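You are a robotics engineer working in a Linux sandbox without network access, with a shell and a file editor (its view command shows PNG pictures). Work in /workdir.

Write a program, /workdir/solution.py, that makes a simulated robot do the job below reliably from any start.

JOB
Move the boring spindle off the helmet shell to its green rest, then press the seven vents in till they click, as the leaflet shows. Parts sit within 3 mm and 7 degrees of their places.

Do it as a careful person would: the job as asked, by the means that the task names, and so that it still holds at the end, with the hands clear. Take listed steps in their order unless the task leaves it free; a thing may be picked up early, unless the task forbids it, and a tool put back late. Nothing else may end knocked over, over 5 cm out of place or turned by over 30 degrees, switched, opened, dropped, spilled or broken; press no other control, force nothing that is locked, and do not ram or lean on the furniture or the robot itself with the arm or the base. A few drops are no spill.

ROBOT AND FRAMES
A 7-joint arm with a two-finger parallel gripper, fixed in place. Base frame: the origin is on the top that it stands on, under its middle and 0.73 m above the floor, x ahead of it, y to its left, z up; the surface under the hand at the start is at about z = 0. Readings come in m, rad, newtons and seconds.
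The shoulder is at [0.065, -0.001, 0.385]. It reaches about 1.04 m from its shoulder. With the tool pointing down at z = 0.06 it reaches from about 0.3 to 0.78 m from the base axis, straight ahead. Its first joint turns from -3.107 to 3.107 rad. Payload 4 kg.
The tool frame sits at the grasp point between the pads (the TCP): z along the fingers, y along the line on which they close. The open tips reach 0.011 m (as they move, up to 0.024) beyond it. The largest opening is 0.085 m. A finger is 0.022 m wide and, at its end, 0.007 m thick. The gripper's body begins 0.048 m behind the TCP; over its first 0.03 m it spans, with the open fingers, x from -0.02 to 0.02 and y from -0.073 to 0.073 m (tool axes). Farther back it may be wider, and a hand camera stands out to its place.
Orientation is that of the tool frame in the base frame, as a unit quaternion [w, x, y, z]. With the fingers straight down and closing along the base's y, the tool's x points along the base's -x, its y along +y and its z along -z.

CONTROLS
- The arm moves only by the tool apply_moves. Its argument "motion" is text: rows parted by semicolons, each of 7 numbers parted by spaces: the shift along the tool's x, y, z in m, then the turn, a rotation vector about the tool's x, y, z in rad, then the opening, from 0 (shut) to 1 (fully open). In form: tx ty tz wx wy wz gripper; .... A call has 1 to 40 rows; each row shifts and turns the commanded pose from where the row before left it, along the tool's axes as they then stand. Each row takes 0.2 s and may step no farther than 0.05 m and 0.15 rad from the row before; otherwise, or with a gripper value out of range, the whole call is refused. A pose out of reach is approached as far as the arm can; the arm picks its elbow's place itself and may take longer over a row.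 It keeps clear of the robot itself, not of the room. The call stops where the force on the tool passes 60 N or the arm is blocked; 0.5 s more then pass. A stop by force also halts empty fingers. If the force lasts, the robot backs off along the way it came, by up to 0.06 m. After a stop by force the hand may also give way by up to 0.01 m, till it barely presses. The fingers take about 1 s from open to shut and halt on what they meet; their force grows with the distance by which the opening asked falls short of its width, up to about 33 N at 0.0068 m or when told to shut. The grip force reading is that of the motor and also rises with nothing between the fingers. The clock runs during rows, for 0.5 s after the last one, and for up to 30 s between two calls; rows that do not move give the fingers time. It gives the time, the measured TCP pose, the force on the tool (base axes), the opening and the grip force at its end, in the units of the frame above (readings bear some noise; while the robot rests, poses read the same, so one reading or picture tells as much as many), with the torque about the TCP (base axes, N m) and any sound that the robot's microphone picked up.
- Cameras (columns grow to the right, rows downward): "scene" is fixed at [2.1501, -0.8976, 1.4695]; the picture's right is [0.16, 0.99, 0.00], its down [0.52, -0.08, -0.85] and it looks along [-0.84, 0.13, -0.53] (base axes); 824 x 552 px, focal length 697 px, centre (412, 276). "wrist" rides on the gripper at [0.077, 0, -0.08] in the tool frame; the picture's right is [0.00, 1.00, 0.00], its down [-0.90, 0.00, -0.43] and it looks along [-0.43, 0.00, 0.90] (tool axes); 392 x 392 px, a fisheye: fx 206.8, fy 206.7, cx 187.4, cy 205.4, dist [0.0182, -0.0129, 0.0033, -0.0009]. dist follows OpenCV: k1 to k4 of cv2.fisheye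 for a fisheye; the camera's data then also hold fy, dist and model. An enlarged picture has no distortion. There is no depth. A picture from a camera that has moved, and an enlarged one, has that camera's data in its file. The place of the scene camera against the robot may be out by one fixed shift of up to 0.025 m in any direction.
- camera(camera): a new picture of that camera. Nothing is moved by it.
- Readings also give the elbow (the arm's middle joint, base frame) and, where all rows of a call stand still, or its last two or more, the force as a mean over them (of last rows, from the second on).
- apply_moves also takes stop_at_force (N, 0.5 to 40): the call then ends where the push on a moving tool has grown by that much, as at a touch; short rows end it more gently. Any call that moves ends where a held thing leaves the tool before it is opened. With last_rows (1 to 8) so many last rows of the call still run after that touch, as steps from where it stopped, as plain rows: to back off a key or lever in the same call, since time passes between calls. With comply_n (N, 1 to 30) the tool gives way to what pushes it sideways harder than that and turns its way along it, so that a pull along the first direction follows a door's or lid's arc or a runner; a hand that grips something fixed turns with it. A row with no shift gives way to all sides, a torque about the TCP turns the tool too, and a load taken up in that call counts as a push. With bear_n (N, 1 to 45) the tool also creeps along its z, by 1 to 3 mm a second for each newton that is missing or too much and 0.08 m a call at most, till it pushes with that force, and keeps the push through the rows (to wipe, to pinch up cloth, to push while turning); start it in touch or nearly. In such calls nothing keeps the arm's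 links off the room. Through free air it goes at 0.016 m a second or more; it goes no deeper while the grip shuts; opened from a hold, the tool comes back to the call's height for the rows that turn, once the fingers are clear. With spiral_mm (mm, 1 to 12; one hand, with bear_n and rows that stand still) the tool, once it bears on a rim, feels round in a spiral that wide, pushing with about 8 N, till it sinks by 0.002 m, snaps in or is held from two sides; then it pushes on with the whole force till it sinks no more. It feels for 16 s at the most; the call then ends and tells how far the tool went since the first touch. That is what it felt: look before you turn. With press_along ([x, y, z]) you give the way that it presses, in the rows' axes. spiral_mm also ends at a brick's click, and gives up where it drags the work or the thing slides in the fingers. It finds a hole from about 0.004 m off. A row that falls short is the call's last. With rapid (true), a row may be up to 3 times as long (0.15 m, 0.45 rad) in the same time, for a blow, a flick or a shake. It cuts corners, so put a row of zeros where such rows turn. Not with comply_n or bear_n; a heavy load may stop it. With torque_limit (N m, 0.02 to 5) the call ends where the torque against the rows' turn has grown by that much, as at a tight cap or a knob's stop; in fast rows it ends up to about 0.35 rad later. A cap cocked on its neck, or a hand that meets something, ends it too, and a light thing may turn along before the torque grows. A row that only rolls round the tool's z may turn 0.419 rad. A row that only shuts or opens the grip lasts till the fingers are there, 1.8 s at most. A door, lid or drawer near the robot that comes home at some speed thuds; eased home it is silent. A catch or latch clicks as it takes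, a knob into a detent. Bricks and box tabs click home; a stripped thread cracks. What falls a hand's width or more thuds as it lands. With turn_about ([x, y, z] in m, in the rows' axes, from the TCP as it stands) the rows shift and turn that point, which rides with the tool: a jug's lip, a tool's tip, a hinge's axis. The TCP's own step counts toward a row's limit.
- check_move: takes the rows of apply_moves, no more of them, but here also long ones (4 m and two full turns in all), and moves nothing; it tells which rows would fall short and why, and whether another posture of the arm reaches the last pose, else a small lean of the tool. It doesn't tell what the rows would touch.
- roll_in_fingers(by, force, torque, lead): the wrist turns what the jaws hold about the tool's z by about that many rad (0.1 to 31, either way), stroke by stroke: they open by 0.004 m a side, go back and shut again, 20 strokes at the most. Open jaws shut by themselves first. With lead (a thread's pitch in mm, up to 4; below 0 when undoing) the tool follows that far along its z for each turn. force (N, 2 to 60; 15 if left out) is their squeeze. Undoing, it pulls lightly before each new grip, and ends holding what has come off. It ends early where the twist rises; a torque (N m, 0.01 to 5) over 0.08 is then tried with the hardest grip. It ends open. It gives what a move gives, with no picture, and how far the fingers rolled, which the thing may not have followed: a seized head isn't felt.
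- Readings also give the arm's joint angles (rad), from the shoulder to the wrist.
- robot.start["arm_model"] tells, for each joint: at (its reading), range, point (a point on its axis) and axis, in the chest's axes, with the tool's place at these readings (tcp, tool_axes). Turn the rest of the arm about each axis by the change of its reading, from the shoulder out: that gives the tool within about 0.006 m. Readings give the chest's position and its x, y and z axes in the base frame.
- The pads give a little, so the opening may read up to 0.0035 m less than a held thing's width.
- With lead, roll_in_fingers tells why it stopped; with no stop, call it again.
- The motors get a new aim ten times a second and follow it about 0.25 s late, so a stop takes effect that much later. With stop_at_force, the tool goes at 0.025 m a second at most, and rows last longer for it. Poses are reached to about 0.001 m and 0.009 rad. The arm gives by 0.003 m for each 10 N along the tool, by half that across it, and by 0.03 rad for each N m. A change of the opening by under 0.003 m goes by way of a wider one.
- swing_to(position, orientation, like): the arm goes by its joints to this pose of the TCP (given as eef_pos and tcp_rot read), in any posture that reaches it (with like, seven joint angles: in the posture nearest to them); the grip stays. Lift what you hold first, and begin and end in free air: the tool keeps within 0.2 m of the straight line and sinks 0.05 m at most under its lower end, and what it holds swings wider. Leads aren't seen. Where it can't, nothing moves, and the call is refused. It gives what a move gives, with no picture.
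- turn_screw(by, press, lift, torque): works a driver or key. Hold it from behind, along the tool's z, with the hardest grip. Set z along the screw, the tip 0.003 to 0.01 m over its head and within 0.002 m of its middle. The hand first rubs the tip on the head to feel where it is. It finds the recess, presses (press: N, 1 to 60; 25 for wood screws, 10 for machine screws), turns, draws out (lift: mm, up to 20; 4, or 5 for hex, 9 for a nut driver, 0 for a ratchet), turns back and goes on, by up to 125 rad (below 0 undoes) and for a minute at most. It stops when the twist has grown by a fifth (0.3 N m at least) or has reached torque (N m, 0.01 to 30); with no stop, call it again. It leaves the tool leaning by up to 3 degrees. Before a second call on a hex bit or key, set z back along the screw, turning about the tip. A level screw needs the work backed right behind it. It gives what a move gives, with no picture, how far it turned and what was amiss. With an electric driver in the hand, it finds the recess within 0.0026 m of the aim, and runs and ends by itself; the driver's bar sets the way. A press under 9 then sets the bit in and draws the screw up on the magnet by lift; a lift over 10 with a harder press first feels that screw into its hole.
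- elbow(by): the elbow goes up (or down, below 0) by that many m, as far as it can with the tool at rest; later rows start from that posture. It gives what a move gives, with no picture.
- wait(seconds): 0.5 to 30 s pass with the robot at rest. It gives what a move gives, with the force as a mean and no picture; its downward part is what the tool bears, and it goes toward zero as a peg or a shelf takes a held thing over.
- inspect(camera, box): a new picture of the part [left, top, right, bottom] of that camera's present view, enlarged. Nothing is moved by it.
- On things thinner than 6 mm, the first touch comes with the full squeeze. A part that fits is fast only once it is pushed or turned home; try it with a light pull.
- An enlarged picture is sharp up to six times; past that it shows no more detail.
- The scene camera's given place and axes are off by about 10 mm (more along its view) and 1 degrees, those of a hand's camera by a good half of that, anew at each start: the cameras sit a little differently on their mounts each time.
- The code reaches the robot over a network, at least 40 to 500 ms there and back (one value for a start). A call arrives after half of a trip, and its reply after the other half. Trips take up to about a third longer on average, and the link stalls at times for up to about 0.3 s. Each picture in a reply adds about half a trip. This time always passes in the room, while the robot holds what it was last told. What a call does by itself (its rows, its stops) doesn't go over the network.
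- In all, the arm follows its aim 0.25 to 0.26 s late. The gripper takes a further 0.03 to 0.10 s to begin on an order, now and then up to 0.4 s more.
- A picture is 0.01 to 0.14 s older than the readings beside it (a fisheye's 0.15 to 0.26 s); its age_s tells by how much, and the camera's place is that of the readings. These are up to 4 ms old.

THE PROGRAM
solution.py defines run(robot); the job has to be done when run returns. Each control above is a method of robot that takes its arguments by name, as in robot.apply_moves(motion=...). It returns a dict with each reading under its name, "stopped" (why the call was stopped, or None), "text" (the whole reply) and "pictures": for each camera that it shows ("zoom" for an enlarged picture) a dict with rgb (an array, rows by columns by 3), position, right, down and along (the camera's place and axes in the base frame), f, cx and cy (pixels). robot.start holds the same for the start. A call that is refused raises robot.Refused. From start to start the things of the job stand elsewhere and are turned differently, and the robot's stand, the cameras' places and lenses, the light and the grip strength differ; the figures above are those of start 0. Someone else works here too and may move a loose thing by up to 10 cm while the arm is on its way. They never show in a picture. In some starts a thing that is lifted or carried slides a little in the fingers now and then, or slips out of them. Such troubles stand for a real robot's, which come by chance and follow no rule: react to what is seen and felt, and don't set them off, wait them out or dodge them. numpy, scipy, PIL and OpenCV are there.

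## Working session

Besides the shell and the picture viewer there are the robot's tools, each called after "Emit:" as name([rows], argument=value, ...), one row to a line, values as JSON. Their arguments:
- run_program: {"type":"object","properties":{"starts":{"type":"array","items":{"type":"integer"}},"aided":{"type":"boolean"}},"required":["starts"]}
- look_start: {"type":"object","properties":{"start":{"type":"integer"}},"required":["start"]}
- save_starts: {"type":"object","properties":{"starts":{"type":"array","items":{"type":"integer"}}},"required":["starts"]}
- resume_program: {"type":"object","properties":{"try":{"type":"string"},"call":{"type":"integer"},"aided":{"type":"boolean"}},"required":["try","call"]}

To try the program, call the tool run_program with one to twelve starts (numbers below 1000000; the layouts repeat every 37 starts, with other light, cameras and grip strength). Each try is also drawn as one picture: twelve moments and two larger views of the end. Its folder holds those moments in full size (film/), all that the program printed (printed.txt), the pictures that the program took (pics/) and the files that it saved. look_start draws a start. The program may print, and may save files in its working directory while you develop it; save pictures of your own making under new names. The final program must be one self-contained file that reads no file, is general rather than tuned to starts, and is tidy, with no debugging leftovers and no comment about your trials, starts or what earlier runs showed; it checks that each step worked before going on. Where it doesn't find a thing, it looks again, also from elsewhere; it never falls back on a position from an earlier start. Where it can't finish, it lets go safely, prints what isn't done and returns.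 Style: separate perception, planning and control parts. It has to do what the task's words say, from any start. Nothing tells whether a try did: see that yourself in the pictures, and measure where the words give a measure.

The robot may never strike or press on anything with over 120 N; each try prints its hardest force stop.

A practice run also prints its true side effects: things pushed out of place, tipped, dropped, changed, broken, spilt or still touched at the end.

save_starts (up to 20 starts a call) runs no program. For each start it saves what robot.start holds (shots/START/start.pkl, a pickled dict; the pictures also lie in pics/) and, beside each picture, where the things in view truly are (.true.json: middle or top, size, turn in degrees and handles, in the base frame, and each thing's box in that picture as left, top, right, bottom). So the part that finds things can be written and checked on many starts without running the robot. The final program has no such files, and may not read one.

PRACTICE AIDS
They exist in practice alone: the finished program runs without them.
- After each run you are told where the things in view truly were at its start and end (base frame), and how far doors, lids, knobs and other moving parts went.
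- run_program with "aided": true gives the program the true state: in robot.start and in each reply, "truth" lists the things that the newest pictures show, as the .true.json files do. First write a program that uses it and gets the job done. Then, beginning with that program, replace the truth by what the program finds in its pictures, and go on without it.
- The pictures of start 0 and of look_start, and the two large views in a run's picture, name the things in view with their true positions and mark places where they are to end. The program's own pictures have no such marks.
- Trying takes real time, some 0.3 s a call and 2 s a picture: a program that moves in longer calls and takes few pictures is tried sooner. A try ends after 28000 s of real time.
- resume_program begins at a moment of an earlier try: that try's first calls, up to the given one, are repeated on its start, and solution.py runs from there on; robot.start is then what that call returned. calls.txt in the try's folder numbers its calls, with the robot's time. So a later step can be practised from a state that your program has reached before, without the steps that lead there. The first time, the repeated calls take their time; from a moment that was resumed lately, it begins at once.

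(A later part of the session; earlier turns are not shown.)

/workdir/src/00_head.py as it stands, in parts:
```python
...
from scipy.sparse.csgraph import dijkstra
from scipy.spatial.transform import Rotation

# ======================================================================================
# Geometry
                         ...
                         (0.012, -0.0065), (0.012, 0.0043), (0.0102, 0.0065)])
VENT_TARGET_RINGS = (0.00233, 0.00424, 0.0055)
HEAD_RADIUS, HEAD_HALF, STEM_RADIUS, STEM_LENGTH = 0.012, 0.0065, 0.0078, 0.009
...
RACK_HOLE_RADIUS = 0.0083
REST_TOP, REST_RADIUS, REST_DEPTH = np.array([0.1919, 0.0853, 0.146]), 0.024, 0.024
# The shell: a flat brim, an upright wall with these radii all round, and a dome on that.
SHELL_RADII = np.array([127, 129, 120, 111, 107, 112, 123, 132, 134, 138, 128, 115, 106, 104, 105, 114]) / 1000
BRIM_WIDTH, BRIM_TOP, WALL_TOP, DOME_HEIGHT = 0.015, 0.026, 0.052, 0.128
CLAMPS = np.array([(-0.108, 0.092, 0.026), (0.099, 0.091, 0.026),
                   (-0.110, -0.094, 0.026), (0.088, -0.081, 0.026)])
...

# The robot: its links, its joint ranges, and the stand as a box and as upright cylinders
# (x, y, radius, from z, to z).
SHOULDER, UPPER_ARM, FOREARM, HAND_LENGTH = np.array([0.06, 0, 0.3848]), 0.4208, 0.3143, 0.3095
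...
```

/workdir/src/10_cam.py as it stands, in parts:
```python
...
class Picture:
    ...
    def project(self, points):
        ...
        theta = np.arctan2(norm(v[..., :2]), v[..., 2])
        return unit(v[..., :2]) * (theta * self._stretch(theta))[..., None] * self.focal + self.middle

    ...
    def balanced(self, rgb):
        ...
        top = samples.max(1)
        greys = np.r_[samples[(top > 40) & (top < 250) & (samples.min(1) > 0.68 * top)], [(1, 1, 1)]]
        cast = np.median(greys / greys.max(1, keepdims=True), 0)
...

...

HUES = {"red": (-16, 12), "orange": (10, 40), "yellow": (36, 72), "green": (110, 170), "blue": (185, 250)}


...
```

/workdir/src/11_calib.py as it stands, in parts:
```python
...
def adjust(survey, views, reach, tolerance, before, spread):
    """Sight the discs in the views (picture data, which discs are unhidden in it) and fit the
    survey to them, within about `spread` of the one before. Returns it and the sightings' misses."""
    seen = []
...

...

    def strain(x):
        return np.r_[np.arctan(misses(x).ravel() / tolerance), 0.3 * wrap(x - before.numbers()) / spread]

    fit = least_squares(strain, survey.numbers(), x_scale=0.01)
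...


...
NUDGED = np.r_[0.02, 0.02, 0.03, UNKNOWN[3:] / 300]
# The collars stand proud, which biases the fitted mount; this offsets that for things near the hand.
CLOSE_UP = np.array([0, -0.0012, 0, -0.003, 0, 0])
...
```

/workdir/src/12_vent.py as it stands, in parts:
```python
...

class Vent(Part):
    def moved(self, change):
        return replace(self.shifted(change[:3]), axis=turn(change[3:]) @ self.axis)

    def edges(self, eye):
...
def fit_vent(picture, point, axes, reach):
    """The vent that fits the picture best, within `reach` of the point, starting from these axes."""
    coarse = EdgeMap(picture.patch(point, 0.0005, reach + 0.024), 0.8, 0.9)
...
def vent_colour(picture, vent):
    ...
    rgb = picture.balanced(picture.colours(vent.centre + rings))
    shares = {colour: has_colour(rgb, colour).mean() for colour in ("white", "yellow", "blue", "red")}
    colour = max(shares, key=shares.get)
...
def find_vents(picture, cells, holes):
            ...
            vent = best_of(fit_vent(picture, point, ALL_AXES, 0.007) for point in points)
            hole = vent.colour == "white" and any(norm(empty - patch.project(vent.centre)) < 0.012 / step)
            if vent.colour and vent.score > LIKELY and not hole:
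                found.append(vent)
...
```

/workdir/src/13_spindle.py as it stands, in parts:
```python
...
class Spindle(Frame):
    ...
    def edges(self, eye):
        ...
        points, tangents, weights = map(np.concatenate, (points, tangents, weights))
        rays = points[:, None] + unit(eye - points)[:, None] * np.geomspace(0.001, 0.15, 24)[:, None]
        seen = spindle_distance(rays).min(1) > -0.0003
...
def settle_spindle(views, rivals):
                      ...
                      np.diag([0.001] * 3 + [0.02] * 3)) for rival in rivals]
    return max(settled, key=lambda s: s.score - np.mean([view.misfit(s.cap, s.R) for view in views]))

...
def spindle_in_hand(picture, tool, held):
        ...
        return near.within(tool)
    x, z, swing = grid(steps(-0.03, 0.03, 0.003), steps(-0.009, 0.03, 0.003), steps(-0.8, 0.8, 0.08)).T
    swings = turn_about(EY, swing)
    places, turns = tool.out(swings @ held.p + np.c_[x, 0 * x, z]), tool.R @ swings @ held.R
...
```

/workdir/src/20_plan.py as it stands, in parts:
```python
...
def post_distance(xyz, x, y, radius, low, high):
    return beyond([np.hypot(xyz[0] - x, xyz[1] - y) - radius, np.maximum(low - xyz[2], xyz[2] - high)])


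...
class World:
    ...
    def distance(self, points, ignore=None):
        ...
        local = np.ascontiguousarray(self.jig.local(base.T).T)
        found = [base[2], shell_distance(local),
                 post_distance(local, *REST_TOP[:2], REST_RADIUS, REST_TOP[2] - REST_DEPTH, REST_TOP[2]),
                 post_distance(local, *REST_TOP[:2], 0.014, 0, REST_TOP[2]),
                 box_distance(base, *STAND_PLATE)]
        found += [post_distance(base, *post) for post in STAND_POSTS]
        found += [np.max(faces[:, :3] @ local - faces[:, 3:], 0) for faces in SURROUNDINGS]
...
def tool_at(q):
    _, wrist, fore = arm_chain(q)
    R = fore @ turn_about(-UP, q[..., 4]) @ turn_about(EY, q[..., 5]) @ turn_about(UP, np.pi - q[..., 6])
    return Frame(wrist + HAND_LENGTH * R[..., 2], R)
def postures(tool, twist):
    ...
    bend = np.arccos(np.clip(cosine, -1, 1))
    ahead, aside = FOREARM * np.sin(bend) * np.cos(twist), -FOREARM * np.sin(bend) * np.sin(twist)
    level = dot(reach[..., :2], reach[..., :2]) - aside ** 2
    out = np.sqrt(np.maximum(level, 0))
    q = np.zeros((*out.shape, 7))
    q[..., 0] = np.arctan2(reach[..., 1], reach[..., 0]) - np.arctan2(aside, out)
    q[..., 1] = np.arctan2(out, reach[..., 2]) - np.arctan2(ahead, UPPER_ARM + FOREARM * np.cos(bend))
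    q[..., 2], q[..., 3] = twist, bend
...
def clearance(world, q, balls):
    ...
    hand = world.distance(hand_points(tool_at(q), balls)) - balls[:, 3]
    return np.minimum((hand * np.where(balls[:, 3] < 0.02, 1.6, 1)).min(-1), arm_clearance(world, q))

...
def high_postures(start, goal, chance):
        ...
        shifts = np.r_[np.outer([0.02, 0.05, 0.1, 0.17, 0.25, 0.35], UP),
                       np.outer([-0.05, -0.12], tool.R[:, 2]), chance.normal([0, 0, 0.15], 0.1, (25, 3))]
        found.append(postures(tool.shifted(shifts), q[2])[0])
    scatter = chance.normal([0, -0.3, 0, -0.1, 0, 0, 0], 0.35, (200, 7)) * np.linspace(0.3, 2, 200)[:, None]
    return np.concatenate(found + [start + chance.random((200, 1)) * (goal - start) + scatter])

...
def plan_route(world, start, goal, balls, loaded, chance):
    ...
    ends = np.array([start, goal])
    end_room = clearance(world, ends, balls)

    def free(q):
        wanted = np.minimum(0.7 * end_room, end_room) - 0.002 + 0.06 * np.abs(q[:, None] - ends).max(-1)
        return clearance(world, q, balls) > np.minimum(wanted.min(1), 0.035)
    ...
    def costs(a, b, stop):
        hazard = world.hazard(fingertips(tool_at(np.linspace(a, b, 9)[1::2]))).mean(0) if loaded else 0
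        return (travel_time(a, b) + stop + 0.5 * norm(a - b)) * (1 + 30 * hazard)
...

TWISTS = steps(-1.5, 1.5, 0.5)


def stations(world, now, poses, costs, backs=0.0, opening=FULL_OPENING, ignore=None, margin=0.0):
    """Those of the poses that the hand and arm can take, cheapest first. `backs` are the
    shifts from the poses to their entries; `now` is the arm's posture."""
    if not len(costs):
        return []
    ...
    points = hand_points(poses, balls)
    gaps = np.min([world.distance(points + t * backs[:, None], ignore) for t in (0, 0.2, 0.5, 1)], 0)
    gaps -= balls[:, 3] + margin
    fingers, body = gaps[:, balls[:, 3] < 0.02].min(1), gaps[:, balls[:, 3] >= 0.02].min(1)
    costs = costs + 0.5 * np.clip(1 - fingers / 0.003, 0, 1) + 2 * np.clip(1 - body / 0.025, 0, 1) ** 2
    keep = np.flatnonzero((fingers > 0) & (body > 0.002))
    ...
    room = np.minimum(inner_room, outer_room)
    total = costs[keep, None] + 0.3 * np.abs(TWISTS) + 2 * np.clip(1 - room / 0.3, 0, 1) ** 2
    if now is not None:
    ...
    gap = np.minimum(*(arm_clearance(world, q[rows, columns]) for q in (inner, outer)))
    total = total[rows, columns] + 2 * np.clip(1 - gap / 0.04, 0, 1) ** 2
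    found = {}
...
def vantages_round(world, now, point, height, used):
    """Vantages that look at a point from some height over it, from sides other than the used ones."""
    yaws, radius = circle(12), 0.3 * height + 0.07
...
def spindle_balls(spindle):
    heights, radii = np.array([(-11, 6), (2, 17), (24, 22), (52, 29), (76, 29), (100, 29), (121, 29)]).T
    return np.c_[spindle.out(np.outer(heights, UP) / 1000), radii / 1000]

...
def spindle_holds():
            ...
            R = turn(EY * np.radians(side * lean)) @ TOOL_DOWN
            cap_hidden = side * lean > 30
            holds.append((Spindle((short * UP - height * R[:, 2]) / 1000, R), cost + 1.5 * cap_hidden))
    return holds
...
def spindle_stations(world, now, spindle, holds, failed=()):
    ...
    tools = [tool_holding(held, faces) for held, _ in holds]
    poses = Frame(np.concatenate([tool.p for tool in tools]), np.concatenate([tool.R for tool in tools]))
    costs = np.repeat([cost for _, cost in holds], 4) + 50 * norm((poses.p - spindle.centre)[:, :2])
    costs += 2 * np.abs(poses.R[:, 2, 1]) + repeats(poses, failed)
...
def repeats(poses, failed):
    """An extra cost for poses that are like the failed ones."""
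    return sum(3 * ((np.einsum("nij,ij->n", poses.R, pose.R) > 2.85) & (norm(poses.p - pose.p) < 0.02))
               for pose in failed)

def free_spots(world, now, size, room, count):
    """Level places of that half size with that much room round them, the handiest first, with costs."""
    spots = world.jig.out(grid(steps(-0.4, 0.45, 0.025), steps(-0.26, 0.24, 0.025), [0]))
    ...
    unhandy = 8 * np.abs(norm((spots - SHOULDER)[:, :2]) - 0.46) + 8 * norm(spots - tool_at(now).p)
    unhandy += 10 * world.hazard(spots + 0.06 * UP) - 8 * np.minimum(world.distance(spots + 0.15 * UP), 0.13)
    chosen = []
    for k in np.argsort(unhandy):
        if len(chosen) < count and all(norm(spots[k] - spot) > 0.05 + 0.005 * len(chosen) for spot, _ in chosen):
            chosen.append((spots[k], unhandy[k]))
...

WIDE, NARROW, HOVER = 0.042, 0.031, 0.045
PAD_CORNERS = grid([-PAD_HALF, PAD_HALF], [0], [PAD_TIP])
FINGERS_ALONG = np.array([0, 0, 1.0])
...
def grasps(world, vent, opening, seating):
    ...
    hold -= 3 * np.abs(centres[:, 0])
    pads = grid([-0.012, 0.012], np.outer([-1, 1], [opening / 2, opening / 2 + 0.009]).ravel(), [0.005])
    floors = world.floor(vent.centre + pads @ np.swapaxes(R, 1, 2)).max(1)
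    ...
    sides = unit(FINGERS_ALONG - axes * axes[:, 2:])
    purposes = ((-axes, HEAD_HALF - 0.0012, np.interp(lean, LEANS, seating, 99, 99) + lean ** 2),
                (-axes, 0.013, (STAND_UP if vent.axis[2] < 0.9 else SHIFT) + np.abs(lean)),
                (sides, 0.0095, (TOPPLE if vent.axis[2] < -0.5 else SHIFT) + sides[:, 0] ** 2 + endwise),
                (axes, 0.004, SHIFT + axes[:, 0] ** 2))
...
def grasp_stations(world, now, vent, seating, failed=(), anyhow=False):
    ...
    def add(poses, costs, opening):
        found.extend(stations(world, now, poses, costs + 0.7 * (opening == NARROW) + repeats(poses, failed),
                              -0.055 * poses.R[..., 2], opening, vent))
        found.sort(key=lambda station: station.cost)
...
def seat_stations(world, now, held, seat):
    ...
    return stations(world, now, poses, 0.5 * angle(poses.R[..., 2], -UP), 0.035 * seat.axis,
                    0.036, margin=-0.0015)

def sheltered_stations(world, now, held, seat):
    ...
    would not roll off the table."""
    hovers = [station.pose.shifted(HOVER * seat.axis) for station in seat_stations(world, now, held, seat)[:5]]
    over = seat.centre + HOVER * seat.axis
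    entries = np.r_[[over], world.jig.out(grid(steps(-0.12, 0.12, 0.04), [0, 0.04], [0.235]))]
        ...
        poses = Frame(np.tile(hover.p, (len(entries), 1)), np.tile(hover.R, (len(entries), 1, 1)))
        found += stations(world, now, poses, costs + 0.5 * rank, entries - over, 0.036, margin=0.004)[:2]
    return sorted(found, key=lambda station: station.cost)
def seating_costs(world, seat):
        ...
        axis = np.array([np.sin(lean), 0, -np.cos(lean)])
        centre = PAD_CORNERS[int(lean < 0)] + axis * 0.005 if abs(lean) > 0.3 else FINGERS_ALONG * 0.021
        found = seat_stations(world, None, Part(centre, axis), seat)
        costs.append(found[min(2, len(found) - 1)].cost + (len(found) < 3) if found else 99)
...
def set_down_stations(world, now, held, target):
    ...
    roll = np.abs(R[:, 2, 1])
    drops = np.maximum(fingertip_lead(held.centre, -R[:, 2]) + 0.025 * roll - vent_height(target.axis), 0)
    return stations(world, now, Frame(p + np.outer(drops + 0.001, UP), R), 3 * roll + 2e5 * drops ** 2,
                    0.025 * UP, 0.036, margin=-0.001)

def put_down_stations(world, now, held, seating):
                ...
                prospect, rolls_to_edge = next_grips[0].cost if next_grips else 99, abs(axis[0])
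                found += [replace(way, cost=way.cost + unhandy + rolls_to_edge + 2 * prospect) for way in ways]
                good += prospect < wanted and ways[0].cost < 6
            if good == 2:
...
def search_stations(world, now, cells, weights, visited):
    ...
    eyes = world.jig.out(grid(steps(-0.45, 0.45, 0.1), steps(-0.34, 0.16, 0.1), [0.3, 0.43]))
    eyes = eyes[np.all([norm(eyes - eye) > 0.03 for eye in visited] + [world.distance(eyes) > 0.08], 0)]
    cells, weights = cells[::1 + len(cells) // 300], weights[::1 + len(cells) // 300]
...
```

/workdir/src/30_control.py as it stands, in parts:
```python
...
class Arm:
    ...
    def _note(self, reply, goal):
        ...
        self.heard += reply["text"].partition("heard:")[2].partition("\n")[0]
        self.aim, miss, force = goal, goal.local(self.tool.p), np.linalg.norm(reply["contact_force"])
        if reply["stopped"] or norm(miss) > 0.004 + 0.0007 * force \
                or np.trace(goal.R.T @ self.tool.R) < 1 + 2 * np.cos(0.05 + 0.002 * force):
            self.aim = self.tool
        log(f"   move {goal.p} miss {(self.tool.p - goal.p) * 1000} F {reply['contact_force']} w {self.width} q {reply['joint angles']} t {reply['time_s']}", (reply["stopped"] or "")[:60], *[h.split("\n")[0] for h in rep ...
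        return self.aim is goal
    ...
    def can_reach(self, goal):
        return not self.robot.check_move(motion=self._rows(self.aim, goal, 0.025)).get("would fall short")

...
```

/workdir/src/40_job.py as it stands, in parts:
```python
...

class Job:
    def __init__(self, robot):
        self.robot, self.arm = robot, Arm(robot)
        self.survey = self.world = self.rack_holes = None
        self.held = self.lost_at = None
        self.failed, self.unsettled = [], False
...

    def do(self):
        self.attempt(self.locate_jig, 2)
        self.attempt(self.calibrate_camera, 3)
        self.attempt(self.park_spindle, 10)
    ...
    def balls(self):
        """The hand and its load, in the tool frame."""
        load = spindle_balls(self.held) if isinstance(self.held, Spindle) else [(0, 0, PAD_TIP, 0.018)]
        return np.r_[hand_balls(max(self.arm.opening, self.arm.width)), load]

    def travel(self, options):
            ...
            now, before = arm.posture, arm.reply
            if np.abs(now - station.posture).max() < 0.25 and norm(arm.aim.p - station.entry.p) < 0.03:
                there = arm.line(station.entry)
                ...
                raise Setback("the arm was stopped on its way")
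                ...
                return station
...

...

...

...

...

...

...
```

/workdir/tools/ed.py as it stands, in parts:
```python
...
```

```bash
cd /workdir && cp -r src src_bak_021 && cat > /tmp/tidy.py <<'E'
exec(open('/workdir/tools/ed.py').read())
H,C,K,V,S,P,A,J=['/workdir/src/'+n+'.py' for n in ('00_head','10_cam','11_calib','12_vent','13_spindle','20_plan','30_control','40_job')]
sub(H,"np.array([127, 129, 120, 111, 107, 112, 123, 132, 134, 138, 128, 115, 106, 104, 105, 114]) / 1000",
"""np.array([127, 129, 120, 111, 107, 112, 123, 132,
                        134, 138, 128, 115, 106, 104, 105, 114]) / 1000""")
sub(C,"""        return unit(v[..., :2]) * (theta * self._stretch(theta))[..., None] * self.focal + self.middle""",
"""        radius = theta * self._stretch(theta)
        return unit(v[..., :2]) * radius[..., None] * self.focal + self.middle""")
sub(C,"""        greys = np.r_[samples[(top > 40) & (top < 250) & (samples.min(1) > 0.68 * top)], [(1, 1, 1)]]""",
"""        grey = (top > 40) & (top < 250) & (samples.min(1) > 0.68 * top)
        greys = np.r_[samples[grey], [(1, 1, 1)]]""")
sub(C,'''"yellow": (36, 72), "green"''','''"yellow": (36, 72),
        "green"''')
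sub(K,'''of the one before. Returns it and the sightings' misses."""''','''of the one before. Returns it and the misses."""''')
sub(K,"""np.r_[np.arctan(misses(x).ravel() / tolerance), 0.3 * wrap""","""np.r_[np.arctan(misses(x).ravel() / tolerance),
                     0.3 * wrap""")
sub(K,"this offsets that for things near the hand.","this offsets that near the hand.")
sub(V,'''The vent that fits the picture best, within `reach` of the point, starting from these axes.''','''The vent within `reach` of the point that fits the picture best, tried from these axes.''')
sub(V,'''.mean() for colour in ("white", "yellow", "blue", "red")}''','''.mean() for colour in VENT_COLOURS}''')
sub(H,'''VENT_TARGET_RINGS = (''','''VENT_COLOURS = ("white", "yellow", "blue", "red")
VENT_TARGET_RINGS = (''')
sub(V,'''            hole = vent.colour == "white" and any(norm(empty - patch.project(vent.centre)) < 0.012 / step)
            if vent.colour and vent.score > LIKELY and not hole:''','''            at_hole = any(norm(empty - patch.project(vent.centre)) < 0.012 / step)
            if vent.colour and vent.score > LIKELY and not (at_hole and vent.colour == "white"):''')
sub(S,"""        rays = points[:, None] + unit(eye - points)[:, None] * np.geomspace(0.001, 0.15, 24)[:, None]""",
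"""        lengths = np.geomspace(0.001, 0.15, 24)[:, None]
        rays = points[:, None] + unit(eye - points)[:, None] * lengths""")
sub(S,"""np.mean([view.misfit(s.cap, s.R) for view in views]))""","""np.mean([v.misfit(s.cap, s.R) for v in views]))""")
sub(S,"""steps(-0.009, 0.03, 0.003), steps(-0.8""","""steps(-0.009, 0.03, 0.003),
                       steps(-0.8""")
sub(P,"""    return beyond([np.hypot(xyz[0] - x, xyz[1] - y) - radius, np.maximum(low""","""    return beyond([np.hypot(xyz[0] - x, xyz[1] - y) - radius,
                   np.maximum(low""")
sub(P,"""        found = [base[2], shell_distance(local),
                 post_distance(local, *REST_TOP[:2], REST_RADIUS, REST_TOP[2] - REST_DEPTH, REST_TOP[2]),
                 post_distance(local, *REST_TOP[:2], 0.014, 0, REST_TOP[2]),
                 box_distance(base, *STAND_PLATE)]
""","""        found = [base[2], shell_distance(local), box_distance(base, *STAND_PLATE)]
        found += [post_distance(local, *post) for post in REST_POSTS]
""")
sub(H,"""0.146]), 0.024, 0.024
""","""0.146]), 0.024, 0.024
# The rest's cup and its leg, as upright cylinders (x, y, radius, from z, to z).
REST_POSTS = [(*REST_TOP[:2], REST_RADIUS, REST_TOP[2] - REST_DEPTH, REST_TOP[2]),
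              (*REST_TOP[:2], 0.014, 0, REST_TOP[2])]
""")
sub(H,"""and the stand as a box and as upright cylinders
# (x, y, radius, from z, to z).""","""and the stand as a box and as upright cylinders.""")
sub(P,"""    R = fore @ turn_about(-UP, q[..., 4]) @ turn_about(EY, q[..., 5]) @ turn_about(UP, np.pi - q[..., 6])""",
"""    bent = fore @ turn_about(-UP, q[..., 4]) @ turn_about(EY, q[..., 5])
    R = bent @ turn_about(UP, np.pi - q[..., 6])""")
sub(P,"""    q[..., 1] = np.arctan2(out, reach[..., 2]) - np.arctan2(ahead, UPPER_ARM + FOREARM * np.cos(bend))""",
"""    q[..., 1] = np.arctan2(out, reach[..., 2]) - np.arctan2(ahead, onward)""")
sub(P,"""    ahead, aside = FOREARM * np.sin(bend) * np.cos(twist), -FOREARM * np.sin(bend) * np.sin(twist)
""","""    ahead, aside = FOREARM * np.sin(bend) * np.cos(twist), -FOREARM * np.sin(bend) * np.sin(twist)
    onward = UPPER_ARM + FOREARM * np.cos(bend)
""")
sub(P,"""    return np.minimum((hand * np.where(balls[:, 3] < 0.02, 1.6, 1)).min(-1), arm_clearance(world, q))""",
"""    hand *= np.where(balls[:, 3] < 0.02, 1.6, 1)
    return np.minimum(hand.min(-1), arm_clearance(world, q))""")
sub(P,"""tool.R[:, 2]), chance.normal([0, 0, 0.15]""","""tool.R[:, 2]),
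                       chance.normal([0, 0, 0.15]""")
sub(P,"""(200, 7)) * np.linspace(0.3, 2, 200)[:, None]""","""(200, 7))
    scatter *= np.linspace(0.3, 2, 200)[:, None]""")
sub(P,"""    end_room = clearance(world, ends, balls)
""","""    end_room = clearance(world, ends, balls)
    end_room = np.minimum(0.7 * end_room, end_room) - 0.002
""")
sub(P,"""wanted = np.minimum(0.7 * end_room, end_room) - 0.002 + 0.06""","""wanted = end_room + 0.06""")
sub(P,"""        hazard = world.hazard(fingertips(tool_at(np.linspace(a, b, 9)[1::2]))).mean(0) if loaded else 0""",
"""        way = np.linspace(a, b, 9)[1::2]
        hazard = world.hazard(fingertips(tool_at(way))).mean(0) if loaded else 0""")
sub(P,"""    gaps = np.min([world.distance(points + t * backs[:, None], ignore) for t in (0, 0.2, 0.5, 1)], 0)
    gaps -= balls[:, 3] + margin""","""    gaps = [world.distance(points + t * backs[:, None], ignore) for t in (0, 0.2, 0.5, 1)]
    gaps = np.min(gaps, 0) - (balls[:, 3] + margin)""")
sub(P,"""    costs = costs + 0.5 * np.clip(1 - fingers / 0.003, 0, 1) + 2 * np.clip(1 - body / 0.025, 0, 1) ** 2""",
"""    costs = costs + 0.5 * shortfall(fingers, 0.003) + 2 * shortfall(body, 0.025) ** 2""")
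sub(P,"2 * np.clip(1 - room / 0.3, 0, 1) ** 2","2 * shortfall(room, 0.3) ** 2")
sub(P,"2 * np.clip(1 - gap / 0.04, 0, 1) ** 2","2 * shortfall(gap, 0.04) ** 2")
sub(P,'''TWISTS = steps(-1.5, 1.5, 0.5)
''','''TWISTS = steps(-1.5, 1.5, 0.5)


def shortfall(room, wanted):
    """From 0 to 1: how much of the wanted room is missing."""
    return np.clip(1 - room / wanted, 0, 1)
''')
sub(P,"Vantages that look at a point from some height over it, from sides other than the used ones.","Vantages that look at a point from some height over it, and not from the used eyes.")
sub(P,"""    heights, radii = np.array([(-11, 6), (2, 17), (24, 22), (52, 29), (76, 29), (100, 29), (121, 29)]).T
    return np.c_[spindle.out(np.outer(heights, UP) / 1000), radii / 1000]""",
"""    heights, radii = np.array([(-11, 2, 24, 52, 76, 100, 121), (6, 17, 22, 29, 29, 29, 29)]) / 1000
    return np.c_[spindle.out(np.outer(heights, UP)), radii]""")
sub(P,"""            cap_hidden = side * lean > 30
            holds.append((Spindle((short * UP - height * R[:, 2]) / 1000, R), cost + 1.5 * cap_hidden))""",
"""            held, cap_hidden = Spindle((short * UP - height * R[:, 2]) / 1000, R), side * lean > 30
            holds.append((held, cost + 1.5 * cap_hidden))""")
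sub(P,"""for tool in tools]), np.concatenate([tool.R""","""for tool in tools]),
                  np.concatenate([tool.R""")
sub(P,"""    found = []
    for opening, extra in ((FULL_OPENING, 0), (0.058, 1)):
        found += stations(world, now, poses, costs + extra, -0.07 * poses.R[..., 2], opening, spindle)""",
"""    found, backs = [], -0.07 * poses.R[..., 2]
    for opening, extra in ((FULL_OPENING, 0), (0.058, 1)):
        found += stations(world, now, poses, costs + extra, backs, opening, spindle)""")
sub(P,"""    return sum(3 * ((np.einsum("nij,ij->n", poses.R, pose.R) > 2.85) & (norm(poses.p - pose.p) < 0.02))
               for pose in failed)""","""    return 3 * sum((np.einsum("nij,ij->n", poses.R, old.R) > 2.85) & (norm(poses.p - old.p) < 0.02)
                   for old in failed)""")
sub(P,"Level places of that half size with that much room round them, the handiest first, with costs.","Level places of that half size with that much room round them and their costs, best first.")
sub(P,"""    unhandy += 10 * world.hazard(spots + 0.06 * UP) - 8 * np.minimum(world.distance(spots + 0.15 * UP), 0.13)""",
"""    headroom = np.minimum(world.distance(spots + 0.15 * UP), 0.13)
    unhandy += 10 * world.hazard(spots + 0.06 * UP) - 8 * headroom""")
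sub(P,"""        if len(chosen) < count and all(norm(spots[k] - spot) > 0.05 + 0.005 * len(chosen) for spot, _ in chosen):""",
"""        apart = 0.05 + 0.005 * len(chosen)
        if len(chosen) < count and all(norm(spots[k] - spot) > apart for spot, _ in chosen):""")
sub(P,"""np.outer([-1, 1], [opening / 2, opening / 2 + 0.009]).ravel(), [0.005])""","""np.outer([-0.5, 0.5], [opening, opening + 0.018]).ravel(), [0.005])""")
sub(P,"""    purposes = ((-axes""","""    stand_up = STAND_UP if vent.axis[2] < 0.9 else SHIFT
    topple = TOPPLE if vent.axis[2] < -0.5 else SHIFT
    purposes = ((-axes""")
sub(P,"(STAND_UP if vent.axis[2] < 0.9 else SHIFT) + np.abs(lean)","stand_up + np.abs(lean)")
sub(P,"(TOPPLE if vent.axis[2] < -0.5 else SHIFT) + sides","topple + sides")
sub(P,"""        found.extend(stations(world, now, poses, costs + 0.7 * (opening == NARROW) + repeats(poses, failed),
                              -0.055 * poses.R[..., 2], opening, vent))""",
"""        costs = costs + 0.7 * (opening == NARROW) + repeats(poses, failed)
        found.extend(stations(world, now, poses, costs, -0.055 * poses.R[..., 2], opening, vent))""")
sub(P,"""    hovers = [station.pose.shifted(HOVER * seat.axis) for station in seat_stations(world, now, held, seat)[:5]]""",
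"""    hovers = [station.pose.shifted(HOVER * seat.axis)
              for station in seat_stations(world, now, held, seat)[:5]]""")
sub(P,"""entries - over, 0.036, margin=0.004)[:2]""","""entries - over, RELEASED,
                          margin=0.004)[:2]""")
sub(P,"""                    0.036, margin=-0.0015)""","""                    RELEASED, margin=-0.0015)""")
sub(P,"""        centre = PAD_CORNERS[int(lean < 0)] + axis * 0.005 if abs(lean) > 0.3 else FINGERS_ALONG * 0.021
""","""        at_corner = PAD_CORNERS[int(lean < 0)] + axis * 0.005
        centre = at_corner if abs(lean) > 0.3 else FINGERS_ALONG * 0.021
""")
sub(P,"""    drops = np.maximum(fingertip_lead(held.centre, -R[:, 2]) + 0.025 * roll - vent_height(target.axis), 0)
    return stations(world, now, Frame(p + np.outer(drops + 0.001, UP), R), 3 * roll + 2e5 * drops ** 2,
                    0.025 * UP, 0.036, margin=-0.001)""","""    lead = fingertip_lead(held.centre, -R[:, 2]) + 0.025 * roll
    drops = np.maximum(lead - vent_height(target.axis), 0)
    return stations(world, now, Frame(p + np.outer(drops + 0.001, UP), R),
                    3 * roll + 2e5 * drops ** 2, 0.025 * UP, RELEASED, margin=-0.001)""")
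sub(P,"WIDE, NARROW, HOVER = 0.042, 0.031, 0.045\n","""# Openings for going round a vent and for letting one go; how far over its seat a vent is lined up.
WIDE, NARROW, RELEASED, HOVER = 0.042, 0.031, 0.036, 0.045
""")
sub(J,"arm.grip(0.036)","arm.grip(RELEASED)")
sub(P,"""                found += [replace(way, cost=way.cost + unhandy + rolls_to_edge + 2 * prospect) for way in ways]""",
"""                found += [replace(way, cost=way.cost + unhandy + rolls_to_edge + 2 * prospect)
                          for way in ways]""")
sub(P,"""    eyes = eyes[np.all([norm(eyes - eye) > 0.03 for eye in visited] + [world.distance(eyes) > 0.08], 0)]""",
"""    unvisited = np.all([norm(eyes - eye) > 0.03 for eye in visited], 0)
    eyes = eyes[unvisited & (world.distance(eyes) > 0.08)]""")
sub(A,"""        self.aim, miss, force = goal, goal.local(self.tool.p), np.linalg.norm(reply["contact_force"])
        if reply["stopped"] or norm(miss) > 0.004 + 0.0007 * force \\
                or np.trace(goal.R.T @ self.tool.R) < 1 + 2 * np.cos(0.05 + 0.002 * force):
            self.aim = self.tool
""","""        force = np.linalg.norm(reply["contact_force"])
        near = norm(self.tool.p - goal.p) <= 0.004 + 0.0007 * force
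        square = np.trace(goal.R.T @ self.tool.R) >= 1 + 2 * np.cos(0.05 + 0.002 * force)
        self.aim = goal if near and square and not reply["stopped"] else self.tool
""")
sub(A,"""        return not self.robot.check_move(motion=self._rows(self.aim, goal, 0.025)).get("would fall short")""",
"""        reply = self.robot.check_move(motion=self._rows(self.aim, goal, 0.025))
        return not reply.get("would fall short")""")
sub(J,"""        load = spindle_balls(self.held) if isinstance(self.held, Spindle) else [(0, 0, PAD_TIP, 0.018)]
""","""        vent = [(0, 0, PAD_TIP, 0.018)]
        load = spindle_balls(self.held) if isinstance(self.held, Spindle) else vent
""")
sub(J,"""            if np.abs(now - station.posture).max() < 0.25 and norm(arm.aim.p - station.entry.p) < 0.03:""",
"""            near = norm(arm.aim.p - station.entry.p) < 0.03
            if near and np.abs(now - station.posture).max() < 0.25:""")
sub(J,"""            if there and (np.allclose(station.pose.p, station.entry.p) or arm.can_reach(station.pose)):""",
"""            no_approach = np.allclose(station.pose.p, station.entry.p)
            if there and (no_approach or arm.can_reach(station.pose)):""")
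sub(J,"""                self.view_from(jig.out([0.08, -0.03, 0.56] + 0.05 * min(k, 1) * spokes(UP, 8)[k]), circle(8))""",
"""                aside = 0.05 * min(k, 1) * spokes(UP, 8)[k]
                self.view_from(jig.out([0.08, -0.03, 0.56] + aside), circle(8))""")
sub(J,"Pictures of the usable marks from the eyes (jig frame), with the hand turned anew each time.","Pictures of the usable marks from the eyes (jig frame), each with the hand turned anew.")
sub(J,"""        seen = settle_spindle([CapView(self.arm.zoom(spindle.centre, 0.09), spindle.centre)], [spindle])""",
"""        view = CapView(self.arm.zoom(spindle.centre, 0.09), spindle.centre)
        seen = settle_spindle([view], [spindle])""")
sub(J,"""            if (plain or vent.colour and vent.score > SURE) and all(
                    norm(vent.centre - other.centre) > 0.018 for other in found + self.world.seated):""",
"""            new = all(norm(vent.centre - other.centre) > 0.018 for other in found + world.seated)
            if new and (plain or vent.colour and vent.score > SURE):""")
sub(J,"""        found = []
        for vent in find_vents""","""        world, found = self.world, []
        for vent in find_vents""")
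sub(J,"""                found.append(self.world.settled(vent, picture.camera.p))
        self.world.loose = found + [old for old in self.world.loose
                                    if all(norm(old.centre - new.centre) > 0.018 for new in found)]""",
"""                found.append(world.settled(vent, picture.camera.p))
        world.loose = found + [old for old in world.loose
                               if all(norm(old.centre - vent.centre) > 0.018 for vent in found)]""")
sub(J,"""            choices = [(vent, grasp_stations(world, arm.posture, vent, seating, self.failed, anyhow))
                       for vent in known()]
            choices = [choice for choice in choices if choice[1]]
""","""            ways = [grasp_stations(world, arm.posture, vent, seating, self.failed, anyhow)
                    for vent in known()]
            choices = [choice for choice in zip(known(), ways) if choice[1]]
""")
sub(J,"""        cells = world.cells(*(steps(v - 0.04, v + 0.04, 0.01) for v in world.jig.local(vent.centre)[:2]))""",
"""        x, y, _ = world.jig.local(vent.centre)
        cells = world.cells(steps(x - 0.04, x + 0.04, 0.01), steps(y - 0.04, y + 0.04, 0.01))""")
sub(J,"""        return norm(before.centre - self.held.centre) < play and angle(before.axis, self.held.axis) < 0.15""",
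"""        slid, swung = norm(before.centre - self.held.centre), angle(before.axis, self.held.axis)
        return slid < play and swung < 0.15""")
sub(J,"""            arm.line(arm.aim.shifted(-(short(arm.aim) + depth) * seat.axis), 0.001, stop_at_force=force)""",
"""            way = -(short(arm.aim) + depth) * seat.axis
            arm.line(arm.aim.shifted(way), 0.001, stop_at_force=force)""")
# docstrings
sub(V,'''class Vent(Part):
''','''class Vent(Part):
    """A vent whose edges can be fitted to a picture."""

''')
sub(J,'''class Job:
''','''class Job:
    """The steps of the job. `held` is what is in the fingers (tool frame), `failed` the grips
    that did not work, and `unsettled` tells that the jig may have been nudged."""

''')
sub(J,'''    def locate_jig(self):
''','''    def locate_jig(self):
        """Find the jig roughly, and again from right over it; look round if it is not in view."""
''')
sub(J,'''    def pick_spindle(self):
''','''    def pick_spindle(self):
        """Grip the spindle, after a last look from close by."""
''')
sub(J,'''    def pick(self, vent, options, seating):
''','''    def pick(self, vent, options, seating):
        """Grip the vent, after a last look from close by, and lift it."""
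''')
sub(J,'''    def press(self, seat):
''','''    def press(self, seat):
        """Press on the vent in that seat with the shut fingers."""
''')
import glob,re
for f in glob.glob('/workdir/src/*.py'):
    s=open(f).read().strip('\n')+'\n'
    if not f.endswith('40_job.py'): s+='\n\n'
    s=re.sub(r'(# ={20,}\n)\n(class |def )',r'\1\n\n\2',s)
    open(f,'w').write(s)
sub(H,"import Rotation\n\n","import Rotation\n\n")
E
python /tmp/tidy.py && python tools/lint.py; grep -n '.\{101,\}' src/*.py | grep -v '#dbg$'; cat tools/tplan.py | head -30; cat tools/tput.py | head -40
```

```text
unused run 2224
2234 lines; over 100: 1 over 110: 0
few blanks at 17 # ======================================
no docstring: ['run', 'do']
src/40_job.py:126:        """Pictures of the usable marks from the eyes (jig frame), each with the hand turned anew."""
exec(open('/workdir/tools/load.py').read())
def truth_vents(s):
    J,V=truth(s); out=[]
    for x in V:
        t=np.radians(x['tilt']); a=np.radians(x['yaw'])
        ax=np.array([np.sin(t)*np.cos(a),np.sin(t)*np.sin(a),np.cos(t)])
        out.append(Part(np.array(x['centre'])+ax*0.0045,ax,x['name'].split()[0]))
    return J,out
def start_q(s):
    d=pickle.load(open(f'shots/{s}/start.pkl','rb')); qm=np.array(d['joint angles'])
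    T=Frame(np.array(d['eef_pos']),Rotation.from_quat(np.roll(d['tcp_rot'],-1)).as_matrix())
    return posture_at(T,qm)
rng=np.random.default_rng(0)
VB=np.r_[hand_balls(0.024),[(0,0,PAD_TIP,0.018)]]
if __name__=='__main__':
  allr=[]
  for s in map(int,sys.argv[1:]) if len(sys.argv)>1 else range(37):
    J,V=truth_vents(s); w=World(J); w.spindle=Spindle(J.out(REST_TOP),J.R); w.loose=list(V)
    q=start_q(s)
    t0=time.time(); o=f'{s:2d}'; tt=0; tr=0; tp=[]
    def go(st,loaded):
        global q,tt,tr
        t1=time.time()
        r=plan_route(w,q,st.posture,VB if loaded else hand_balls(WIDE),loaded,rng); q=st.posture
        if not r: return 'NOROUTE'
        t=sum((travel_time(a,b)+.7) for a,b in zip(r,r[1:])); tt+=t
        if not loaded: return f'{len(r)-1}'
        tp.append(time.time()-t1)
        ways=[fingertips(tool_at(np.linspace(a,b,12))) for a,b in zip(r,r[1:])]
        risk=sum((travel_time(a,b)+.7)*w.hazard(x).mean() for a,b,x in zip(r,r[1:],ways)); tr+=risk
exec(open('/workdir/tools/tplan.py').read().split("if __name__")[0])
r=np.random.default_rng(int(sys.argv[1]))
for k in range(int(sys.argv[2])):
    s=r.integers(37); J,V=truth_vents(s); w=World(J); w.spindle=Spindle(J.out(REST_TOP),J.R); w.loose=[v for v in V if v.colour in('red','blue')]
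    while True:
        pl=r.uniform([-0.4,-0.28],[0.4,0.24]); p=J.out([*pl,0]); t=np.radians(r.choice([180,180,90,62,0])); a=r.uniform(0,7); ax=np.array([np.sin(t)*np.cos(a),np.sin(t)*np.sin(a),np.cos(t)])
        p[2]=w.floor(p)+vent_height(ax)
        if w.distance(p[None]+0.006*UP)[0]>0.012 and np.ptp(w.floor(p+0.011*spokes(UP,12)))==0: break
    v=Part(p,ax,'yellow'); w.loose.append(v); c=COLLARS[1+r.integers(6)]; seat=c.shifted(c.axis*HEAD_HALF).out_of(J); sc=seating_costs(w,seat); q=start_q(s)
    o=f'{s:2} {pl} t{np.degrees(t):.0f}'
    for _ in range(7):
        st=grasp_stations(w,q,v,sc,(),True)
        if not st: o+=' NOGRASP'; break
        st=st[0]; held=v.within(st.pose); o+=f' c{st.cost:.1f}'; w.loose.remove(v); q=st.posture
        if insertable(held) and seat_stations(w,None,held,seat): o+=' IN'; break
        t1=time.time(); p=next(((x,held.out_of(x.pose)) for x in put_down_stations(w,q,held,sc)),None)
        if p is None: o+=' NOPUT'; break
        v=p[1]; drop=v.centre[2]-w.floor(v.centre)-vent_height(v.axis); v=v.shifted(-drop*UP); w.loose.append(v); q=p[0].posture; o+=f' put({time.time()-t1:.0f}s J{np.round(J.local(v.centre)[:2],2)} t{np.degrees(angle(v.axis,UP)):.0f} d{drop*1000:.0f})'
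    print(o,flush=True)
```

```bash
cd /workdir && python - <<'E'
exec(open('/workdir/tools/ed.py').read())
J='src/40_job.py'
sub(J,"Pictures of the usable marks from the eyes (jig frame), each with the hand turned anew.","Pictures of the usable marks from the eyes (jig frame), the hand turned anew for each.")
sub(J,'''    def do(self):
''','''    def do(self):
        """The steps in the leaflet's order; `left` keeps those that are not done yet."""
''')
sub(J,'''def run(robot):
''','''def run(robot):
    """Do the job, or as much of it as can be done, and end with the hand empty and clear."""
''')
E
mkdir -p /tmp/old/tools && sed 's#/workdir/src/#/workdir/src_bak_021/#' tools/load.py > /tmp/old/tools/load.py && sed 's#/workdir/tools/load.py#/tmp/old/tools/load.py#' tools/tplan.py > /tmp/old/tools/tplan.py && sed 's#/workdir/tools/tplan.py#/tmp/old/tools/tplan.py#' tools/tput.py > /tmp/old/tools/tput.py
(python /tmp/old/tools/tplan.py 0 5 26; python /tmp/old/tools/tput.py 3 6) > /tmp/o.txt 2>&1 & (python tools/tplan.py 0 5 26; python tools/tput.py 3 6) > /tmp/n.txt 2>&1; wait; diff /tmp/o.txt /tmp/n.txt; cat /tmp/n.txt | cut -c1-220
```

```text
1,4c1,4
<  0 | w0 c2.1 r1,2(4s 0.12) | y0 c1.3 r2,2(3s 0.08) | y0 c1.0 r3,4(8s 0.42) | b0 c1.4 r2,3(7s 0.35) | b0 c2.4 r3,2(4s 0.16) | r0 c3.2 r4,7(18s 0.64) | r12 c2.5 r2,3(7s 0.31)  [13s, travel 95 risk 2.08 plan 0.43 0.80 shelter 0.09]
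<  5 | w12 c2.7 r3,4(7s 0.17) | y90 c18.1 r2 P8.4s,2(4s 0.03) put c4.6 r2 P1.2s,3(8s 0.52) put c1.2 r1,3(5s 0.26) | y0 c0.9 r2,3(6s 0.31) | b0 c1.2 r4,2(5s 0.30) | b0 c1.4 r2,2(6s 0.20) | r0 c1.9 r4,4(8s 0.55) | r0 c1.5 r2,4(9s 0.45)  [20s, travel 109 risk 2.77 plan 0.31 0.43 shelter 0.08]
< 26 | w0 c2.6 r2,3(6s 0.19) | y0 c1.8 r2,1(3s 0.09) | y0 c1.1 r3,4(7s 0.47) | b0 c1.2 r2,2(6s 0.36) | b0 c1.1 r1,1(4s 0.10) | r0 c1.5 r2,2(6s 0.26) | r0 c1.5 r3,3(6s 0.42)  [9s, travel 71 risk 1.89 plan 0.25 0.45 shelter 0.13]
< 30 [-0.2106  0.1367] t180 c18.8 put(7s J[ 0.15 -0.09] t180 d1) c10.9 put(2s J[ 0.2  -0.21] t90 d1) c5.8 put(1s J[ 0.2  -0.21] t0 d1) c1.1 IN
---
>  0 | w0 c2.1 r1,2(4s 0.12) | y0 c1.3 r2,2(3s 0.08) | y0 c1.0 r3,4(8s 0.42) | b0 c1.4 r2,3(7s 0.35) | b0 c2.4 r3,2(4s 0.16) | r0 c3.2 r4,7(18s 0.64) | r12 c2.5 r2,3(7s 0.31)  [11s, travel 95 risk 2.08 plan 0.33 0.54 shelter 0.10]
>  5 | w12 c2.7 r3,4(7s 0.17) | y90 c18.1 r2 P7.3s,2(4s 0.03) put c4.6 r2 P1.0s,3(8s 0.52) put c1.2 r1,3(5s 0.26) | y0 c0.9 r2,3(6s 0.31) | b0 c1.2 r4,2(5s 0.30) | b0 c1.4 r2,2(6s 0.20) | r0 c1.9 r4,4(8s 0.55) | r0 c1.5 r2,4(9s 0.45)  [19s, travel 109 risk 2.77 plan 0.33 0.55 shelter 0.13]
> 26 | w0 c2.6 r2,3(6s 0.19) | y0 c1.8 r2,1(3s 0.09) | y0 c1.1 r3,4(7s 0.47) | b0 c1.2 r2,2(6s 0.36) | b0 c1.1 r1,1(4s 0.10) | r0 c1.5 r2,2(6s 0.26) | r0 c1.5 r3,3(6s 0.42)  [10s, travel 71 risk 1.89 plan 0.27 0.50 shelter 0.14]
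> 30 [-0.2106  0.1367] t180 c18.8 put(8s J[ 0.15 -0.09] t180 d1) c10.9 put(2s J[ 0.2  -0.21] t90 d1) c5.8 put(1s J[ 0.2  -0.21] t0 d1) c1.1 IN
7c7
<  9 [0.1284 0.2044] t180 c18.9 put(5s J[ 0.15 -0.09] t180 d1) c11.5 put(1s J[ 0.18 -0.09] t90 d1) c5.9 put(1s J[ 0.2  -0.09] t0 d1) c1.0 IN
---
>  9 [0.1284 0.2044] t180 c18.9 put(4s J[ 0.15 -0.09] t180 d1) c11.5 put(1s J[ 0.18 -0.09] t90 d1) c5.9 put(1s J[ 0.2  -0.09] t0 d1) c1.0 IN
 0 | w0 c2.1 r1,2(4s 0.12) | y0 c1.3 r2,2(3s 0.08) | y0 c1.0 r3,4(8s 0.42) | b0 c1.4 r2,3(7s 0.35) | b0 c2.4 r3,2(4s 0.16) | r0 c3.2 r4,7(18s 0.64) | r12 c2.5 r2,3(7s 0.31)  [11s, travel 95 risk 2.08 plan 0.33 0.54 shelt
 5 | w12 c2.7 r3,4(7s 0.17) | y90 c18.1 r2 P7.3s,2(4s 0.03) put c4.6 r2 P1.0s,3(8s 0.52) put c1.2 r1,3(5s 0.26) | y0 c0.9 r2,3(6s 0.31) | b0 c1.2 r4,2(5s 0.30) | b0 c1.4 r2,2(6s 0.20) | r0 c1.9 r4,4(8s 0.55) | r0 c1.5 r2
26 | w0 c2.6 r2,3(6s 0.19) | y0 c1.8 r2,1(3s 0.09) | y0 c1.1 r3,4(7s 0.47) | b0 c1.2 r2,2(6s 0.36) | b0 c1.1 r1,1(4s 0.10) | r0 c1.5 r2,2(6s 0.26) | r0 c1.5 r3,3(6s 0.42)  [10s, travel 71 risk 1.89 plan 0.27 0.50 shelter
30 [-0.2106  0.1367] t180 c18.8 put(8s J[ 0.15 -0.09] t180 d1) c10.9 put(2s J[ 0.2  -0.21] t90 d1) c5.8 put(1s J[ 0.2  -0.21] t0 d1) c1.1 IN
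 3 [-0.3091 -0.0766] t180 c11.5 put(1s J[-0.32  0.11] t90 d1) c5.2 put(1s J[-0.3   0.11] t0 d1) c1.1 IN
15 [ 0.2186 -0.2642] t180 c10.9 put(1s J[ 0.2  -0.24] t90 d1) c4.6 put(1s J[ 0.18 -0.21] t0 d1) c1.3 IN
 9 [0.1284 0.2044] t180 c18.9 put(4s J[ 0.15 -0.09] t180 d1) c11.5 put(1s J[ 0.18 -0.09] t90 d1) c5.9 put(1s J[ 0.2  -0.09] t0 d1) c1.0 IN
23 [ 0.2561 -0.0571] t0 c1.3 IN
14 [-0.2829  0.0832] t62 c24.9 put(1s J[ 0.03 -0.21] t65 d1) c1.9 IN
```

```bash
cd /workdir && python tools/build.py final && python -c "import solution" && grep -n "log(\|keep(\|true_\|dbg\|open(" solution.py; md5sum solution.py; cp solution.py final_022.py
```

```text
2236 lines
348:        misfit = abs(np.log(pixels * picture.pixel_size(place) / width))
414:    rgb = np.log(picture.plane(disc.centre, a, b, np.arange(-n - m, n + m + 1) * step) + 20)
536:        image = cv2.GaussianBlur(np.log(patch.rgb + 30), (0, 0), blur)
1533:    return vantages(world, now, eyes[useful], circle(8), -2 * np.log(gains[useful, None]))
f755b77743243bc0df83709a38ac6ec6  solution.py
```

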